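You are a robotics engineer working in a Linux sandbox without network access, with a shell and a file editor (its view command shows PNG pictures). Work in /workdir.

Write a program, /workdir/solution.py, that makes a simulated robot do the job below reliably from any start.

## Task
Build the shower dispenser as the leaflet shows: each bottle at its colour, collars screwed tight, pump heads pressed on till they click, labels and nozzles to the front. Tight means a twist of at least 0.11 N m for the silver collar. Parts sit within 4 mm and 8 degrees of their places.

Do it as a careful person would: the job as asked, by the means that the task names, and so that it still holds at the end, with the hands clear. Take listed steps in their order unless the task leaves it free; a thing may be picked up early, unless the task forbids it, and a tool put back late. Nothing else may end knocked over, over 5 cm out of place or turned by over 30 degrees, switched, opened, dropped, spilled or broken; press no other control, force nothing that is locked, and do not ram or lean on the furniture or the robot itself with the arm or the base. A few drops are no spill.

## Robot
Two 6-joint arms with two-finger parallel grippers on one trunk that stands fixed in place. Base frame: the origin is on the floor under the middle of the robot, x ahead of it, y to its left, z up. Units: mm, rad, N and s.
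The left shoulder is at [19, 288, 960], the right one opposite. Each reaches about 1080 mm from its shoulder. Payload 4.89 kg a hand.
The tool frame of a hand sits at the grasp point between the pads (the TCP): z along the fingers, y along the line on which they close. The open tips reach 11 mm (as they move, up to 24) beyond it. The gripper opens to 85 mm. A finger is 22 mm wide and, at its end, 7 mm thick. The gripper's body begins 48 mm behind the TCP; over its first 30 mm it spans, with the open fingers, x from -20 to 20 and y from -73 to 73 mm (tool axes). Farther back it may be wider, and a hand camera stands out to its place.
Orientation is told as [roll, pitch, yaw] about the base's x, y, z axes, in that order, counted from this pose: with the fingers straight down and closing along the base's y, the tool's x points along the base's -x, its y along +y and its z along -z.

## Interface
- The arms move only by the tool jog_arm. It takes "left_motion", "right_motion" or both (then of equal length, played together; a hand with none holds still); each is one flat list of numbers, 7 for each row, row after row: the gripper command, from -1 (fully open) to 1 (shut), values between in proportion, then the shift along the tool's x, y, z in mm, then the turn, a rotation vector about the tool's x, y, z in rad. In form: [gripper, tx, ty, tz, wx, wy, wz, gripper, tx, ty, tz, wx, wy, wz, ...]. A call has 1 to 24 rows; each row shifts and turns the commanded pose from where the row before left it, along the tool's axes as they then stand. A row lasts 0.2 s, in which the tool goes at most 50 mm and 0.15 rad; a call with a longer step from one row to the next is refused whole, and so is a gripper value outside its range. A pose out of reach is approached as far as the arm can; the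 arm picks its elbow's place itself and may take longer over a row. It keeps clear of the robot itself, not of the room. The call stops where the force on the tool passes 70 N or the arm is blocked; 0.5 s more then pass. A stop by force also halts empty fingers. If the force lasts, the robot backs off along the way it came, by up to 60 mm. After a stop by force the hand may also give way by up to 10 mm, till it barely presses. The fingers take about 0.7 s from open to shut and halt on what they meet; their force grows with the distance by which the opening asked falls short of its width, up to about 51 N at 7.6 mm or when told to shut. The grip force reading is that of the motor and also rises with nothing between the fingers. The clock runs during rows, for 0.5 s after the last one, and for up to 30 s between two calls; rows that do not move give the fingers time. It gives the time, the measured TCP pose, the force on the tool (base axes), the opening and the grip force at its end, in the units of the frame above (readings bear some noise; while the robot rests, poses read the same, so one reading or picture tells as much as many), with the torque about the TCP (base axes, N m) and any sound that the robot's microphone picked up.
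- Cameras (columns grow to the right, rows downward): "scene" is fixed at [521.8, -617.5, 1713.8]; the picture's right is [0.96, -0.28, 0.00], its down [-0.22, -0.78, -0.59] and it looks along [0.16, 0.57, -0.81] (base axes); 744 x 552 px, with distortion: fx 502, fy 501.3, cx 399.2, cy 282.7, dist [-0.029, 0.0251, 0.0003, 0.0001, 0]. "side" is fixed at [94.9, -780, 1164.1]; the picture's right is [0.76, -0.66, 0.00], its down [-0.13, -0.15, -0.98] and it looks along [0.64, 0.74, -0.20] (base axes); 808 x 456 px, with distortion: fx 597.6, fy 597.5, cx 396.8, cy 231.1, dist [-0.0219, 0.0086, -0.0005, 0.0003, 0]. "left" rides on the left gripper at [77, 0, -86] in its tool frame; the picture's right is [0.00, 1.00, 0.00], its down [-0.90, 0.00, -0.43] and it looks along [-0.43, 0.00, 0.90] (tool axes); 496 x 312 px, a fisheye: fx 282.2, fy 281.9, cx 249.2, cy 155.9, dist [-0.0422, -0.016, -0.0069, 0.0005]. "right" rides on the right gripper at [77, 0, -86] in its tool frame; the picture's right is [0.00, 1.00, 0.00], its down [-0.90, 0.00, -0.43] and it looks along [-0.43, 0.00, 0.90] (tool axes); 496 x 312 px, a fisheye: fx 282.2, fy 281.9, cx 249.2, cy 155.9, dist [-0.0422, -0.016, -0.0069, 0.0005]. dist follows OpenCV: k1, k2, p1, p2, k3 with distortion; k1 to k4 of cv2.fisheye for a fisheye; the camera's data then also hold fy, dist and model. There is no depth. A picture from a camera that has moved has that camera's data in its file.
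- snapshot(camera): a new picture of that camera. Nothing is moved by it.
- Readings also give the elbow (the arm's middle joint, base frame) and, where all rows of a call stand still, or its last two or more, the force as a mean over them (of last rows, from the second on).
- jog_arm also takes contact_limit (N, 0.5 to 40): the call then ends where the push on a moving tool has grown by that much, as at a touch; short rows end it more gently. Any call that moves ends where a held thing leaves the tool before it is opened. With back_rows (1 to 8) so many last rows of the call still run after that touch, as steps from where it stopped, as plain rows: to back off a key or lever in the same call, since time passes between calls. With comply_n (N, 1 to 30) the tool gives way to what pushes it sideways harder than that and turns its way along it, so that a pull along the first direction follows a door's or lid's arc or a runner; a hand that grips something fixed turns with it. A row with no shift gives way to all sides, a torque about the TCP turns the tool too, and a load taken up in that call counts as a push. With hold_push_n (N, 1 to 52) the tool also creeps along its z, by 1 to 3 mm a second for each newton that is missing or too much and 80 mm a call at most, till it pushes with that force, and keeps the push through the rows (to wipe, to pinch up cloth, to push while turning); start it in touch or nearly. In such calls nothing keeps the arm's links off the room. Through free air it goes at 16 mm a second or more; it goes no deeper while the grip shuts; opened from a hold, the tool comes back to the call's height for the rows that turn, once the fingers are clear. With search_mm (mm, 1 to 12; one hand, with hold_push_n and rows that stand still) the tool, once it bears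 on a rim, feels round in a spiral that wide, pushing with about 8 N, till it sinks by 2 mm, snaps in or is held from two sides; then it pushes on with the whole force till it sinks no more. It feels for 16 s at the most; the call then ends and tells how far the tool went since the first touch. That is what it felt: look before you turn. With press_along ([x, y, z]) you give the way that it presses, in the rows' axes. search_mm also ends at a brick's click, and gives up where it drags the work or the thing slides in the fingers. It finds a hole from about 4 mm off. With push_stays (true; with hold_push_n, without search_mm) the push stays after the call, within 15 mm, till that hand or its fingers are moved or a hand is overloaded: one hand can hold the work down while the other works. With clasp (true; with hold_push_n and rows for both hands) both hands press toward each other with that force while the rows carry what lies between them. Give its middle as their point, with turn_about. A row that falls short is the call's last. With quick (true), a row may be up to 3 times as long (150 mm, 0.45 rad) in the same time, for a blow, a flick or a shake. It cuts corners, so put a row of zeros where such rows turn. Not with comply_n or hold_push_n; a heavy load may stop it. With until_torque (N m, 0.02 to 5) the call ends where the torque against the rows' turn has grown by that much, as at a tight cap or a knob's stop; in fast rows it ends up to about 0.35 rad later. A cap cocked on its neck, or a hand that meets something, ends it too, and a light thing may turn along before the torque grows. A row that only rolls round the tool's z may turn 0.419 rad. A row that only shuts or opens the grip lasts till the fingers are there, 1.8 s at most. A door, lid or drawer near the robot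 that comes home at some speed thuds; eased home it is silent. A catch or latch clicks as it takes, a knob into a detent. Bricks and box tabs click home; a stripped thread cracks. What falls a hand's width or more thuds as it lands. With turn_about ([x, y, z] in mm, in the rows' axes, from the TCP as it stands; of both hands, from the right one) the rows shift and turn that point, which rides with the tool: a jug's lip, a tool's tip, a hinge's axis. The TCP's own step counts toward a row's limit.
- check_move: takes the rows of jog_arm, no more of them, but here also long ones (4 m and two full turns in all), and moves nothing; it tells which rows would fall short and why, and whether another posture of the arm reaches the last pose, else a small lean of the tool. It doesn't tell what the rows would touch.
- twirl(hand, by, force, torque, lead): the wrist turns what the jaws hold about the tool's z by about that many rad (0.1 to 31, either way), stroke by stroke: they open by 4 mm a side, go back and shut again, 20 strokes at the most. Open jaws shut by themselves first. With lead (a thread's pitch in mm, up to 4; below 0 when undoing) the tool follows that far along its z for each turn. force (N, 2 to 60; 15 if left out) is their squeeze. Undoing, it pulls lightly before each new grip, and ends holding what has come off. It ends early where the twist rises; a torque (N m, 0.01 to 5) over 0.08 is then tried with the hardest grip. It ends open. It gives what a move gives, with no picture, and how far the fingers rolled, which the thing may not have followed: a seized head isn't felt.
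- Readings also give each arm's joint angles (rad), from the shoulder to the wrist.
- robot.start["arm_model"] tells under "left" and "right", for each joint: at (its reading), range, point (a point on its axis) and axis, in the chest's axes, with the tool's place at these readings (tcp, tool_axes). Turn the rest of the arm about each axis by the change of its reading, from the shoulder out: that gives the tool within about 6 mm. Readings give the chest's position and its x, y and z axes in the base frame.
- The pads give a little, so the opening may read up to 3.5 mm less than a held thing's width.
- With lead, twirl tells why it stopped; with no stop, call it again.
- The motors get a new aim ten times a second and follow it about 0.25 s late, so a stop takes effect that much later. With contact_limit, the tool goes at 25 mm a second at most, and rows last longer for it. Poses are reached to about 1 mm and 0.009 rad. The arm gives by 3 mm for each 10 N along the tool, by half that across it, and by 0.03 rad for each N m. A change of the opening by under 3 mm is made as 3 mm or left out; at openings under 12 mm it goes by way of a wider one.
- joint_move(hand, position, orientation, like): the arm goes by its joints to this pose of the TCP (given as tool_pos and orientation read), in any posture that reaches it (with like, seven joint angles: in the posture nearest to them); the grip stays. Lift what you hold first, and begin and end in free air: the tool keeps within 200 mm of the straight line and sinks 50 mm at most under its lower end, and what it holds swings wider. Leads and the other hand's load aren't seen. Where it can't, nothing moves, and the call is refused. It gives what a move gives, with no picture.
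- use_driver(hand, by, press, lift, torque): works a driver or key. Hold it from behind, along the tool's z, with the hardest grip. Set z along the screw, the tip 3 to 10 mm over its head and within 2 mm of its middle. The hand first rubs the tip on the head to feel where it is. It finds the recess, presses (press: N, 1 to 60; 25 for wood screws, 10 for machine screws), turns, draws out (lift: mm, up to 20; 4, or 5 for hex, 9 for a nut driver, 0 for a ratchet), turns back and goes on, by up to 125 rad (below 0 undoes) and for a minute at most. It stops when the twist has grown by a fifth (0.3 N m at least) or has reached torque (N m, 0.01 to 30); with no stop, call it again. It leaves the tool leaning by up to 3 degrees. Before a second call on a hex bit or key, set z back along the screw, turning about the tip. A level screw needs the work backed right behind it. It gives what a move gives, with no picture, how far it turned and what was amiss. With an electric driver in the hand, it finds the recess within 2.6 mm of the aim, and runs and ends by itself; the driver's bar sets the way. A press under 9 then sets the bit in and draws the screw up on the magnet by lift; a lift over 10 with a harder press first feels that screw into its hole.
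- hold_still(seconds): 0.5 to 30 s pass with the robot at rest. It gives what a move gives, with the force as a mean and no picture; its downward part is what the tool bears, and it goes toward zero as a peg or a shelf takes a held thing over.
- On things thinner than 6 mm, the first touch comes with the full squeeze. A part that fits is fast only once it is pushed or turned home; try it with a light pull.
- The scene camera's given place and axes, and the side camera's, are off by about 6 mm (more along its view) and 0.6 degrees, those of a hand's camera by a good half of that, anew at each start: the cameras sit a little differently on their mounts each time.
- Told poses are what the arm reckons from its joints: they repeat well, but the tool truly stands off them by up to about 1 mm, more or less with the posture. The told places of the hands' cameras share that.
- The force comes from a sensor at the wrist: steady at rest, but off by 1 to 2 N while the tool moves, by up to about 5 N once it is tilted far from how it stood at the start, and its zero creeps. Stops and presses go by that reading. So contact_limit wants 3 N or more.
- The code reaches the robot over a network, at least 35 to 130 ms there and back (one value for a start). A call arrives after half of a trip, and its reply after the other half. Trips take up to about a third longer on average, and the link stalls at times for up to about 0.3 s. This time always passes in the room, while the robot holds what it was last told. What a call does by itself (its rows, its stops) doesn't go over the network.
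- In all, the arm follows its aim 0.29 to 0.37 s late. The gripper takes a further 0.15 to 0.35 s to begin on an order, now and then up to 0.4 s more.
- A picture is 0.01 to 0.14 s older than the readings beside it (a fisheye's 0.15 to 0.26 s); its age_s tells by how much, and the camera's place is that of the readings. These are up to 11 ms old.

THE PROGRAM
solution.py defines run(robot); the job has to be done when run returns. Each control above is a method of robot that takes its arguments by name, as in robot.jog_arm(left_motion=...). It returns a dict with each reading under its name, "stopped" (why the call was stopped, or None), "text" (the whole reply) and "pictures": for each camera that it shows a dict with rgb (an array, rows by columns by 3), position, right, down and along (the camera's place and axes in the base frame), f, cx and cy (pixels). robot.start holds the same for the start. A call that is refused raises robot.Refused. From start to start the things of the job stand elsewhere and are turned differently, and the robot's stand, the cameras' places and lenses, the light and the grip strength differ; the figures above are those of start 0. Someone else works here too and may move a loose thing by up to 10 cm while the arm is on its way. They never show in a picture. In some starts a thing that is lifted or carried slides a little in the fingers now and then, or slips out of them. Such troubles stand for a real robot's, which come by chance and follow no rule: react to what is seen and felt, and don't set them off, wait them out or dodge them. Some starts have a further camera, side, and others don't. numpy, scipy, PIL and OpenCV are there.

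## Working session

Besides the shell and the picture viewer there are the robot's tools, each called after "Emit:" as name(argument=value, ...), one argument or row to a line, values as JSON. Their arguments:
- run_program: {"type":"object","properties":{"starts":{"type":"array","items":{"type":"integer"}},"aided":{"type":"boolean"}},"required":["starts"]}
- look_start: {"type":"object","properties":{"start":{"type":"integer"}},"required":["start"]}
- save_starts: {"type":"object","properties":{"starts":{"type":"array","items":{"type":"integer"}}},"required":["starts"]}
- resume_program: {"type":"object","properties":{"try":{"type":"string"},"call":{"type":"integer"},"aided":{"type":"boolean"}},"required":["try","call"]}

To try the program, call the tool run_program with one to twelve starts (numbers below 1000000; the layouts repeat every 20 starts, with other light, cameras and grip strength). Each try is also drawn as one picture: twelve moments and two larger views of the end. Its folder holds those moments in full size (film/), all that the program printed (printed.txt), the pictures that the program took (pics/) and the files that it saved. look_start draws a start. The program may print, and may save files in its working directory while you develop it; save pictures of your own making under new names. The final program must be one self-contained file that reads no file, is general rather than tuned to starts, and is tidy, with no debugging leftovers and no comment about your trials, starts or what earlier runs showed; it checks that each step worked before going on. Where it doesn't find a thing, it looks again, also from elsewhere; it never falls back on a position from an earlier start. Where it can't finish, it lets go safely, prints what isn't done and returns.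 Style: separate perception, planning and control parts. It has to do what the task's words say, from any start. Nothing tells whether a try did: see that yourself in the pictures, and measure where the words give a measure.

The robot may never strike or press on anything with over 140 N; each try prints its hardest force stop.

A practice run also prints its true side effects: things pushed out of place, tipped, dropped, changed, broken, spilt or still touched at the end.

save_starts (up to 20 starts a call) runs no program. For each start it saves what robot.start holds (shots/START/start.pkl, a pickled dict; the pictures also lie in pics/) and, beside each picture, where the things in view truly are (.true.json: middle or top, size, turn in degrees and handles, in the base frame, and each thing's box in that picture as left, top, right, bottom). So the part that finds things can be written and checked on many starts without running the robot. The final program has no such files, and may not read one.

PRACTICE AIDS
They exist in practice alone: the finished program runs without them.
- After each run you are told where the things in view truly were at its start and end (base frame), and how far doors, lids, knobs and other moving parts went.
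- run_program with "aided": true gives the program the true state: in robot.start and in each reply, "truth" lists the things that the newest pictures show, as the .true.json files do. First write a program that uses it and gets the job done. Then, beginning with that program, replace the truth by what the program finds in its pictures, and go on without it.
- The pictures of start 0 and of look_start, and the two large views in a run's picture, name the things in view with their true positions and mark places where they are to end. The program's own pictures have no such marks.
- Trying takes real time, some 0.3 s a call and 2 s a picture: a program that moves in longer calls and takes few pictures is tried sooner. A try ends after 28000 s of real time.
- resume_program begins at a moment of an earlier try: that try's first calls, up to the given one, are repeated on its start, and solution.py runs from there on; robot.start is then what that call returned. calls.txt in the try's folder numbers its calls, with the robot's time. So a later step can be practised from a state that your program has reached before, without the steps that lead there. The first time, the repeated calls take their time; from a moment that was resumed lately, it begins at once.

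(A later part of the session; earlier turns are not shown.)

Emit:
run_program(
  starts=[34,44,51,53,54,55,56,57],
  aided=true,
)

```text
start 34: the program ran to its end; ended at 1454 s after 702 calls; force stops 0; side effects: none; picture: runs/013_start34/film.png
truly, at the start (base frame, mm): dispenser caddy middle [684.0, -26.0, 857.0], turned 47.0 degrees; green shampoo bottle middle [724.0, 190.0, 899.0], turned -94.0 degrees; white pump middle [754.0, -227.0, 906.0], turned -93.0 degrees; purple conditioner bottle middle [718.0, 364.0, 899.0], turned 59.0 degrees; white pump middle [749.0, -307.0, 906.0], turned -93.0 degrees; orange body wash bottle middle [729.0, 270.0, 899.0], turned -94.0 degrees; white pump middle [744.0, -387.0, 906.0], turned -93.0 degrees; black lock plate middle [639.0, 276.0, 857.0], turned -94.0 degrees; silver collar middle [697.0, -223.0, 855.0], turned -93.0 degrees; black pump head middle [634.0, -219.0, 856.0], turned -165.0 degrees; silver collar middle [692.0, -303.0, 855.0], turned -93.0 degrees; black pump head middle [618.0, -287.0, 856.0], turned 176.0 degrees; silver collar middle [688.0, -383.0, 855.0], turned -93.0 degrees; black pump head middle [622.0, -377.0, 856.0], turned -141.0 degrees; bottle board middle [689.0, 273.0, 846.0], turned -94.0 degrees; pump board middle [687.0, -303.0, 878.0], turned -93.0 degrees
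truly, at the end (base frame, mm): dispenser caddy middle [668.0, -14.0, 857.0], turned -91.0 degrees; green shampoo bottle middle [669.0, 46.0, 901.0], turned -93.0 degrees; white pump middle [669.0, 47.0, 921.0], turned -83.0 degrees; purple conditioner bottle middle [668.0, -14.0, 901.0], turned -91.0 degrees; white pump middle [756.0, -68.0, 845.0], turned 31.0 degrees; orange body wash bottle middle [667.0, -73.0, 901.0], turned -93.0 degrees; white pump middle [667.0, -73.0, 921.0], turned -83.0 degrees; black lock plate middle [668.0, -14.0, 935.0], turned -91.0 degrees; silver collar middle [669.0, 46.0, 950.0], turned -100.0 degrees; black pump head middle [658.0, 47.0, 978.0], turned -90.0 degrees; silver collar middle [667.0, -73.0, 950.0], turned -100.0 degrees; black pump head middle [619.0, -288.0, 856.0], turned 176.0 degrees; silver collar middle [688.0, -384.0, 855.0], turned -93.0 degrees; black pump head middle [656.0, -73.0, 978.0], turned -90.0 degrees; pump board middle [688.0, -304.0, 878.0], turned -93.0 degrees; bottle board middle [689.0, 273.0, 846.0], turned -94.0 degrees
truly, parts that move: UV steriliser start button slides from 0 (shut) to 2 (open) mm: -0 at the start, -0 to -0 on the way, -0 at the end; make-up drawer slides from 0 (shut) to 360 (open) mm: 0 at the start, 0 to 0 on the way, 0 at the end; UV steriliser lid turns from 0 (shut) to 105 (open) degrees: -0 at the start, -0 to -0 on the way, -0 at the end; wax pot's bail turns from 0 (shut) to 180 (open) degrees: -0 at the start, -0 to -0 on the way, -0 at the end; steamer nozzle turns from 0 (shut) to 30 (open) degrees: -0 at the start, -0 to -0 on the way, -0 at the end; heated roller set switch turns from 0 (shut) to 14 (open) degrees: -0 at the start, -0 to -0 on the way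, -0 at the end; nail drawer slides from 0 (shut) to 360 (open) mm: 0 at the start, 0 to 0 on the way, 0 at the end
t 1454 pics 188 real 1772
bottle@178+134 ok; pump@380+418 FAIL a pump could not be built in; head@1007+203 ok; head@1210+238 ok

start 44: the program ran to its end; ended at 1583 s after 758 calls; force stops 0; side effects: none; picture: runs/013_start44/film.png
truly, at the start (base frame, mm): dispenser caddy middle [669.0, -34.0, 857.0], turned -60.0 degrees; green shampoo bottle middle [728.0, 189.0, 899.0], turned -82.0 degrees; white pump middle [761.0, -226.0, 906.0], turned -91.0 degrees; purple conditioner bottle middle [705.0, 348.0, 899.0], turned -82.0 degrees; white pump middle [759.0, -306.0, 906.0], turned -91.0 degrees; orange body wash bottle middle [731.0, 274.0, 899.0], turned 175.0 degrees; white pump middle [758.0, -386.0, 906.0], turned -91.0 degrees; black lock plate middle [627.0, 256.0, 857.0], turned -82.0 degrees; silver collar middle [704.0, -225.0, 855.0], turned -91.0 degrees; black pump head middle [644.0, -225.0, 856.0], turned -1.0 degrees; silver collar middle [703.0, -305.0, 855.0], turned -91.0 degrees; black pump head middle [642.0, -305.0, 856.0], turned -1.0 degrees; silver collar middle [701.0, -385.0, 855.0], turned -91.0 degrees; black pump head middle [641.0, -385.0, 856.0], turned -1.0 degrees; pump board middle [698.0, -305.0, 878.0], turned -91.0 degrees; bottle board middle [677.0, 263.0, 846.0], turned -82.0 degrees
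truly, at the end (base frame, mm): dispenser caddy middle [667.0, -21.0, 857.0], turned -90.0 degrees; green shampoo bottle middle [668.0, 39.0, 901.0], turned -91.0 degrees; white pump middle [726.0, -255.0, 853.0], turned 106.0 degrees; purple conditioner bottle middle [667.0, -21.0, 901.0], turned -93.0 degrees; white pump middle [624.0, -48.0, 874.0], turned -128.0 degrees; orange body wash bottle middle [667.0, -81.0, 901.0], turned -91.0 degrees; white pump middle [668.0, -21.0, 921.0], turned -94.0 degrees; black lock plate middle [617.0, -21.0, 856.0], turned -90.0 degrees; silver collar middle [707.0, -220.0, 855.0], turned -100.0 degrees; black pump head middle [657.0, -21.0, 979.0], turned -88.0 degrees; silver collar middle [667.0, -21.0, 950.0], turned -64.0 degrees; black pump head middle [644.0, -302.0, 856.0], turned -2.0 degrees; silver collar middle [701.0, -382.0, 855.0], turned -92.0 degrees; black pump head middle [641.0, -382.0, 856.0], turned -2.0 degrees; pump board middle [699.0, -302.0, 878.0], turned -92.0 degrees; bottle board middle [677.0, 263.0, 846.0], turned -82.0 degrees
truly, parts that move: make-up drawer slides from 0 (shut) to 360 (open) mm: 0 at the start, 0 to 0 on the way, 0 at the end; UV steriliser start button slides from 0 (shut) to 2 (open) mm: -0 at the start, -0 to -0 on the way, -0 at the end; UV steriliser lid turns from 0 (shut) to 105 (open) degrees: -0 at the start, -0 to -0 on the way, -0 at the end; wax pot's bail turns from 0 (shut) to 180 (open) degrees: -0 at the start, -0 to -0 on the way, -0 at the end; steamer nozzle turns from 0 (shut) to 30 (open) degrees: -0 at the start, -0 to -0 on the way, -0 at the end; nail drawer slides from 0 (shut) to 360 (open) mm: 0 at the start, 0 to 0 on the way, 0 at the end
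t 1583 pics 270 real 1693
plate@209+196 FAIL no lock plate was found; pump@420+454 FAIL a pump could not be built in; pump@874+158 ok; pump@1033+422 FAIL a pump could not be built in

start 51: the program ran to its end; ended at 1834 s after 816 calls; force stops 0; side effects: none; picture: runs/013_start51/film.png
truly, at the start (base frame, mm): dispenser caddy middle [641.0, 120.0, 857.0], turned 141.0 degrees; green shampoo bottle middle [674.0, 316.0, 899.0], turned -91.0 degrees; white pump middle [699.0, -52.0, 906.0], turned -88.0 degrees; purple conditioner bottle middle [675.0, 476.0, 899.0], turned -91.0 degrees; white pump middle [703.0, -132.0, 906.0], turned -88.0 degrees; orange body wash bottle middle [675.0, 396.0, 899.0], turned -91.0 degrees; white pump middle [706.0, -212.0, 906.0], turned -88.0 degrees; black lock plate middle [585.0, 396.0, 857.0], turned -91.0 degrees; silver collar middle [642.0, -55.0, 855.0], turned -88.0 degrees; black pump head middle [583.0, -58.0, 856.0], turned 2.0 degrees; silver collar middle [646.0, -135.0, 855.0], turned -88.0 degrees; black pump head middle [584.0, -120.0, 856.0], turned 14.0 degrees; silver collar middle [649.0, -214.0, 855.0], turned -88.0 degrees; black pump head middle [576.0, -215.0, 856.0], turned 167.0 degrees; pump board middle [641.0, -135.0, 878.0], turned -88.0 degrees; bottle board middle [635.0, 396.0, 846.0], turned -91.0 degrees
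truly, at the end (base frame, mm): dispenser caddy middle [607.0, 119.0, 857.0], turned -90.0 degrees; green shampoo bottle middle [607.0, 179.0, 901.0], turned -92.0 degrees; white pump middle [607.0, 180.0, 921.0], turned -101.0 degrees; purple conditioner bottle middle [607.0, 119.0, 901.0], turned -93.0 degrees; white pump middle [607.0, 118.0, 921.0], turned -94.0 degrees; orange body wash bottle middle [608.0, 60.0, 901.0], turned -90.0 degrees; white pump middle [609.0, 60.0, 921.0], turned -88.0 degrees; black lock plate middle [607.0, 119.0, 935.0], turned -89.0 degrees; silver collar middle [607.0, 179.0, 950.0], turned -87.0 degrees; black pump head middle [596.0, 179.0, 978.0], turned -89.0 degrees; silver collar middle [619.0, -175.0, 862.0], turned 68.0 degrees; black pump head middle [595.0, 118.0, 978.0], turned -88.0 degrees; silver collar middle [607.0, 119.0, 950.0], turned -87.0 degrees; black pump head middle [576.0, -215.0, 856.0], turned 167.0 degrees; bottle board middle [635.0, 396.0, 846.0], turned -91.0 degrees; UV steriliser start button middle [794.0, 400.0, 868.0], slid to -0.0 (shut 0.0, open 2.0)
truly, parts that move: wax pot's bail turns from 0 (shut) to 180 (open) degrees: -0 at the start, -0 to -0 on the way, -0 at the end; UV steriliser start button slides from 0 (shut) to 2 (open) mm: -0 at the start, -0 to -0 on the way, -0 at the end; steamer nozzle turns from 0 (shut) to 30 (open) degrees: -0 at the start, -0 to -0 on the way, -0 at the end; nail drawer slides from 0 (shut) to 360 (open) mm: 0 at the start, 0 to 0 on the way, 0 at the end; make-up drawer slides from 0 (shut) to 360 (open) mm: 0 at the start, 0 to 0 on the way, 0 at the end
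t 1834 pics 250 real 2260
bottle@184+188 ok; collar@592+578 ok; collar@1170+511 FAIL no collar was found

start 53: the program ran to its end; ended at 858 s after 413 calls; force stops 0; side effects: sd pump on the floor; picture: runs/013_start53/film.png
truly, at the start (base frame, mm): dispenser caddy middle [591.0, 15.0, 857.0], turned 167.0 degrees; green shampoo bottle middle [622.0, 160.0, 899.0], turned -85.0 degrees; white pump middle [642.0, -200.0, 906.0], turned -94.0 degrees; purple conditioner bottle middle [607.0, 337.0, 899.0], turned -174.0 degrees; white pump middle [637.0, -280.0, 906.0], turned -94.0 degrees; orange body wash bottle middle [630.0, 255.0, 899.0], turned 28.0 degrees; white pump middle [632.0, -360.0, 906.0], turned -94.0 degrees; black lock plate middle [525.0, 231.0, 857.0], turned -85.0 degrees; silver collar middle [586.0, -196.0, 855.0], turned -94.0 degrees; black pump head middle [526.0, -193.0, 856.0], turned -4.0 degrees; silver collar middle [580.0, -276.0, 855.0], turned -94.0 degrees; black pump head middle [520.0, -273.0, 856.0], turned -4.0 degrees; silver collar middle [575.0, -356.0, 855.0], turned -94.0 degrees; black pump head middle [515.0, -353.0, 856.0], turned -4.0 degrees; wax pot's bail middle [775.0, -480.0, 899.0], turned to -0.0 degrees (shut 0.0, open 180.0); wax pot middle [810.0, -480.0, 871.0], turned -90.0 degrees
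truly, at the end (base frame, mm): dispenser caddy middle [555.0, -20.0, 857.0], turned -90.0 degrees; green shampoo bottle middle [554.0, 40.0, 901.0], turned -92.0 degrees; white pump middle [554.0, 40.0, 921.0], turned -104.0 degrees; purple conditioner bottle middle [555.0, -20.0, 901.0], turned -92.0 degrees; white pump middle [234.0, -310.0, 7.0], turned -117.0 degrees; orange body wash bottle middle [555.0, -81.0, 901.0], turned -90.0 degrees; white pump middle [555.0, -21.0, 921.0], turned -106.0 degrees; black lock plate middle [554.0, -21.0, 935.0], turned -91.0 degrees; silver collar middle [554.0, 40.0, 950.0], turned -97.0 degrees; black pump head middle [543.0, 40.0, 979.0], turned -88.0 degrees; silver collar middle [555.0, -20.0, 950.0], turned -97.0 degrees; black pump head middle [544.0, -21.0, 978.0], turned -89.0 degrees; silver collar middle [575.0, -356.0, 855.0], turned -94.0 degrees; black pump head middle [515.0, -353.0, 856.0], turned -4.0 degrees; pump board middle [575.0, -276.0, 878.0], turned -94.0 degrees; bottle board middle [575.0, 236.0, 846.0], turned -85.0 degrees
truly, parts that move: wax pot's bail turns from 0 (shut) to 180 (open) degrees: -0 at the start, -0 to -0 on the way, -0 at the end; UV steriliser start button slides from 0 (shut) to 2 (open) mm: -0 at the start, -0 to -0 on the way, -0 at the end; UV steriliser lid turns from 0 (shut) to 105 (open) degrees: -0 at the start, -0 to -0 on the way, -0 at the end; make-up drawer slides from 0 (shut) to 360 (open) mm: 0 at the start, 0 to 0 on the way, 0 at the end; steamer nozzle turns from 0 (shut) to 30 (open) degrees: -0 at the start, -0 to -0 on the way, -0 at the end; nail drawer slides from 0 (shut) to 360 (open) mm: 0 at the start, 0 to 0 on the way, 0 at the end
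t 858 pics 117 real 1147
pump@328+157 ok; pump@485+92 FAIL no pump was found

start 54: the program ran to its end; ended at 1077 s after 475 calls; force stops 0; side effects: none; picture: runs/013_start54/film.png
truly, at the start (base frame, mm): dispenser caddy middle [684.0, -26.0, 857.0], turned 47.0 degrees; green shampoo bottle middle [724.0, 190.0, 899.0], turned -94.0 degrees; white pump middle [754.0, -227.0, 906.0], turned -93.0 degrees; purple conditioner bottle middle [718.0, 364.0, 899.0], turned 59.0 degrees; white pump middle [749.0, -307.0, 906.0], turned -93.0 degrees; orange body wash bottle middle [729.0, 270.0, 899.0], turned -94.0 degrees; white pump middle [744.0, -387.0, 906.0], turned -93.0 degrees; black lock plate middle [639.0, 276.0, 857.0], turned -94.0 degrees; silver collar middle [697.0, -224.0, 855.0], turned -93.0 degrees; black pump head middle [633.0, -219.0, 856.0], turned -165.0 degrees; silver collar middle [692.0, -304.0, 855.0], turned -93.0 degrees; black pump head middle [618.0, -287.0, 856.0], turned 176.0 degrees; silver collar middle [687.0, -383.0, 855.0], turned -93.0 degrees; black pump head middle [622.0, -377.0, 856.0], turned -141.0 degrees; pump board middle [687.0, -303.0, 878.0], turned -93.0 degrees; bottle board middle [689.0, 273.0, 846.0], turned -94.0 degrees
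truly, at the end (base frame, mm): dispenser caddy middle [669.0, -15.0, 857.0], turned -90.0 degrees; green shampoo bottle middle [589.0, 83.0, 876.0], turned 0.0 degrees; white pump middle [668.0, -16.0, 921.0], turned -122.0 degrees; purple conditioner bottle middle [669.0, -15.0, 901.0], turned -93.0 degrees; white pump middle [668.0, -76.0, 921.0], turned -103.0 degrees; orange body wash bottle middle [668.0, -76.0, 901.0], turned -90.0 degrees; white pump middle [745.0, -387.0, 906.0], turned -93.0 degrees; black lock plate middle [639.0, 276.0, 857.0], turned -94.0 degrees; silver collar middle [669.0, -15.0, 950.0], turned -92.0 degrees; black pump head middle [657.0, -16.0, 979.0], turned -89.0 degrees; silver collar middle [668.0, -76.0, 958.0], turned -97.0 degrees; black pump head middle [618.0, -287.0, 856.0], turned 176.0 degrees; silver collar middle [688.0, -383.0, 855.0], turned -93.0 degrees; black pump head middle [622.0, -377.0, 856.0], turned -141.0 degrees; pump board middle [687.0, -303.0, 878.0], turned -93.0 degrees; bottle board middle [689.0, 273.0, 846.0], turned -94.0 degrees
truly, parts that move: wax pot's bail turns from 0 (shut) to 180 (open) degrees: -0 at the start, -0 to -0 on the way, -0 at the end; make-up drawer slides from 0 (shut) to 360 (open) mm: 0 at the start, 0 to 0 on the way, 0 at the end; UV steriliser start button slides from 0 (shut) to 2 (open) mm: -0 at the start, -0 to -0 on the way, -0 at the end; UV steriliser lid turns from 0 (shut) to 105 (open) degrees: -0 at the start, -0 to -0 on the way, -0 at the end; nail drawer slides from 0 (shut) to 360 (open) mm: 0 at the start, 0 to 0 on the way, 0 at the end
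t 1077 pics 161 real 1274
bottle@126+414 FAIL no green bottle was found; collar@789+66 FAIL a collar could not be built in; head@855+216 ok

start 55: the program ran to its end; ended at 1032 s after 497 calls; force stops 0; side effects: none; picture: runs/013_start55/film.png
truly, at the start (base frame, mm): dispenser caddy middle [681.0, -18.0, 857.0], turned -113.0 degrees; green shampoo bottle middle [721.0, 183.0, 899.0], turned -86.0 degrees; white pump middle [755.0, -213.0, 906.0], turned -93.0 degrees; purple conditioner bottle middle [709.0, 343.0, 899.0], turned -86.0 degrees; white pump middle [750.0, -292.0, 906.0], turned -93.0 degrees; orange body wash bottle middle [715.0, 263.0, 899.0], turned -86.0 degrees; white pump middle [745.0, -372.0, 906.0], turned -93.0 degrees; black lock plate middle [625.0, 256.0, 857.0], turned -86.0 degrees; silver collar middle [698.0, -209.0, 855.0], turned -93.0 degrees; black pump head middle [638.0, -207.0, 856.0], turned -3.0 degrees; silver collar middle [693.0, -289.0, 855.0], turned -93.0 degrees; black pump head middle [633.0, -287.0, 856.0], turned -3.0 degrees; silver collar middle [688.0, -369.0, 855.0], turned -93.0 degrees; black pump head middle [628.0, -366.0, 856.0], turned -3.0 degrees; bottle board middle [675.0, 260.0, 846.0], turned -86.0 degrees; pump board middle [688.0, -289.0, 878.0], turned -93.0 degrees
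truly, at the end (base frame, mm): dispenser caddy middle [662.0, -14.0, 857.0], turned -90.0 degrees; green shampoo bottle middle [661.0, 46.0, 901.0], turned -93.0 degrees; white pump middle [661.0, 45.0, 921.0], turned -94.0 degrees; purple conditioner bottle middle [662.0, -15.0, 901.0], turned -91.0 degrees; white pump middle [662.0, -15.0, 921.0], turned -92.0 degrees; orange body wash bottle middle [662.0, -74.0, 901.0], turned -91.0 degrees; white pump middle [662.0, -75.0, 921.0], turned -79.0 degrees; black lock plate middle [662.0, -13.0, 935.0], turned -91.0 degrees; silver collar middle [661.0, 46.0, 950.0], turned -99.0 degrees; black pump head middle [650.0, 46.0, 979.0], turned -91.0 degrees; silver collar middle [662.0, -15.0, 950.0], turned -92.0 degrees; black pump head middle [651.0, -15.0, 978.0], turned -90.0 degrees; silver collar middle [662.0, -74.0, 950.0], turned -90.0 degrees; black pump head middle [651.0, -75.0, 978.0], turned -89.0 degrees; pump board middle [688.0, -289.0, 878.0], turned -93.0 degrees; bottle board middle [675.0, 260.0, 846.0], turned -86.0 degrees
truly, parts that move: make-up drawer slides from 0 (shut) to 360 (open) mm: 0 at the start, 0 to 0 on the way, 0 at the end; UV steriliser start button slides from 0 (shut) to 2 (open) mm: -0 at the start, -0 to -0 on the way, -0 at the end; wax pot's bail turns from 0 (shut) to 180 (open) degrees: -0 at the start, -0 to -0 on the way, -0 at the end; steamer nozzle turns from 0 (shut) to 30 (open) degrees: -0 at the start, -0 to -0 on the way, -0 at the end; nail drawer slides from 0 (shut) to 360 (open) mm: 0 at the start, 0 to 0 on the way, 0 at the end
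t 1032 pics 113 real 1497
bottle@142+85 ok; collar@389+153 ok; head@756+215 ok

start 56: the program ran to its end; ended at 1226 s after 583 calls; force stops 0; side effects: none; picture: runs/013_start56/film.png
truly, at the start (base frame, mm): dispenser caddy middle [681.0, -62.0, 857.0], turned -34.0 degrees; green shampoo bottle middle [736.0, 168.0, 899.0], turned -83.0 degrees; white pump middle [758.0, -234.0, 906.0], turned -86.0 degrees; purple conditioner bottle middle [716.0, 327.0, 899.0], turned -83.0 degrees; white pump middle [763.0, -314.0, 906.0], turned -86.0 degrees; orange body wash bottle middle [726.0, 248.0, 899.0], turned -83.0 degrees; white pump middle [769.0, -394.0, 906.0], turned -86.0 degrees; black lock plate middle [637.0, 237.0, 857.0], turned -83.0 degrees; silver collar middle [701.0, -238.0, 855.0], turned -86.0 degrees; black pump head middle [641.0, -243.0, 856.0], turned 4.0 degrees; silver collar middle [707.0, -318.0, 855.0], turned -86.0 degrees; black pump head middle [646.0, -322.0, 856.0], turned 111.0 degrees; silver collar middle [712.0, -398.0, 855.0], turned -86.0 degrees; black pump head middle [633.0, -410.0, 856.0], turned -138.0 degrees; pump board middle [702.0, -318.0, 878.0], turned -86.0 degrees; wax pot's bail middle [875.0, -480.0, 899.0], turned to -0.0 degrees (shut 0.0, open 180.0)
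truly, at the end (base frame, mm): dispenser caddy middle [661.0, -12.0, 857.0], turned -79.0 degrees; green shampoo bottle middle [650.0, 48.0, 901.0], turned -78.0 degrees; white pump middle [649.0, 48.0, 921.0], turned -58.0 degrees; purple conditioner bottle middle [661.0, -12.0, 901.0], turned -82.0 degrees; white pump middle [661.0, -12.0, 921.0], turned -72.0 degrees; orange body wash bottle middle [673.0, -71.0, 901.0], turned -82.0 degrees; white pump middle [673.0, -71.0, 921.0], turned -75.0 degrees; black lock plate middle [660.0, -11.0, 935.0], turned -79.0 degrees; silver collar middle [650.0, 48.0, 950.0], turned -73.0 degrees; black pump head middle [638.0, 45.0, 978.0], turned -78.0 degrees; silver collar middle [661.0, -12.0, 950.0], turned 0.0 degrees; black pump head middle [650.0, -14.0, 978.0], turned -77.0 degrees; silver collar middle [673.0, -71.0, 950.0], turned -76.0 degrees; black pump head middle [662.0, -73.0, 978.0], turned -77.0 degrees; pump board middle [696.0, -324.0, 878.0], turned -86.0 degrees; bottle board middle [686.0, 243.0, 846.0], turned -83.0 degrees
truly, parts that move: wax pot's bail turns from 0 (shut) to 180 (open) degrees: -0 at the start, -0 to -0 on the way, -0 at the end; make-up drawer slides from 0 (shut) to 360 (open) mm: 0 at the start, 0 to 0 on the way, 0 at the end; UV steriliser start button slides from 0 (shut) to 2 (open) mm: -0 at the start, -0 to -0 on the way, -0 at the end; steamer nozzle turns from 0 (shut) to 30 (open) degrees: -0 at the start, -0 to -0 on the way, -0 at the end; nail drawer slides from 0 (shut) to 360 (open) mm: 0 at the start, 0 to 0 on the way, 0 at the end
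t 1226 pics 144 real 1744
pump@306+23 ok; collar@416+308 ok; head@848+323 ok

start 57: the program ran to its end; ended at 1298 s after 586 calls; force stops 0; side effects: none; picture: runs/013_start57/film.png
truly, at the start (base frame, mm): dispenser caddy middle [680.0, 73.0, 857.0], turned -75.0 degrees; green shampoo bottle middle [731.0, 290.0, 899.0], turned -92.0 degrees; white pump middle [747.0, -115.0, 906.0], turned -90.0 degrees; purple conditioner bottle middle [737.0, 450.0, 899.0], turned -92.0 degrees; white pump middle [747.0, -195.0, 906.0], turned -90.0 degrees; orange body wash bottle middle [734.0, 370.0, 899.0], turned -92.0 degrees; white pump middle [747.0, -275.0, 906.0], turned -90.0 degrees; black lock plate middle [644.0, 373.0, 857.0], turned -92.0 degrees; silver collar middle [690.0, -116.0, 855.0], turned -90.0 degrees; black pump head middle [630.0, -117.0, 856.0], turned 0.0 degrees; silver collar middle [690.0, -196.0, 855.0], turned -90.0 degrees; black pump head middle [630.0, -197.0, 856.0], turned 0.0 degrees; silver collar middle [690.0, -276.0, 855.0], turned -90.0 degrees; black pump head middle [623.0, -268.0, 856.0], turned 67.0 degrees; bottle board middle [694.0, 371.0, 846.0], turned -92.0 degrees; pump board middle [685.0, -196.0, 878.0], turned -90.0 degrees
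truly, at the end (base frame, mm): dispenser caddy middle [668.0, 69.0, 857.0], turned -96.0 degrees; green shampoo bottle middle [674.0, 129.0, 901.0], turned -99.0 degrees; white pump middle [673.0, 129.0, 921.0], turned -93.0 degrees; purple conditioner bottle middle [593.0, 34.0, 860.0], turned -173.0 degrees; white pump middle [587.0, 158.0, 845.0], turned 22.0 degrees; orange body wash bottle middle [662.0, 8.0, 901.0], turned -96.0 degrees; white pump middle [747.0, -275.0, 906.0], turned -90.0 degrees; black lock plate middle [644.0, 373.0, 857.0], turned -92.0 degrees; silver collar middle [674.0, 129.0, 950.0], turned -93.0 degrees; black pump head middle [662.0, 130.0, 978.0], turned -94.0 degrees; silver collar middle [690.0, -196.0, 855.0], turned -90.0 degrees; black pump head middle [630.0, -197.0, 856.0], turned 0.0 degrees; silver collar middle [690.0, -276.0, 855.0], turned -90.0 degrees; black pump head middle [623.0, -269.0, 856.0], turned 67.0 degrees; bottle board middle [694.0, 371.0, 846.0], turned -92.0 degrees; pump board middle [685.0, -196.0, 878.0], turned -90.0 degrees
truly, parts that move: UV steriliser start button slides from 0 (shut) to 2 (open) mm: -0 at the start, -0 to -0 on the way, -0 at the end; UV steriliser lid turns from 0 (shut) to 105 (open) degrees: -0 at the start, -0 to -0 on the way, -0 at the end; wax pot's bail turns from 0 (shut) to 180 (open) degrees: -0 at the start, -0 to -0 on the way, -0 at the end; steamer nozzle turns from 0 (shut) to 30 (open) degrees: -0 at the start, -0 to -0 on the way, -0 at the end; make-up drawer slides from 0 (shut) to 360 (open) mm: 0 at the start, 0 to 0 on the way, 0 at the end
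t 1298 pics 194 real 1398
bottle@183+465 FAIL a purple bottle could not be built in; pump@665+22 ok; pump@687+451 FAIL a pump could not be built in
```

```bash
cd /workdir && ls && wc -l src/*.py && cat build.sh
```

```text
build.sh
dev
pics
runs
shots
solution.py
src
start0
tr.py
v
  350 src/1_geometry.py
  412 src/2_perception.py
  385 src/3_planning.py
  290 src/4_control.py
  454 src/5_job.py
 1891 total
#!/bin/sh
# ./build.sh [dev [extra files]] -> solution.py
cd /workdir; cat src/[1-5]*.py > solution.py
if [ "$1" = dev ]; then shift; cat dev/harness.py "$@" >> solution.py; fi
python -c "import ast;ast.parse(open('solution.py').read())" && wc -l solution.py
```

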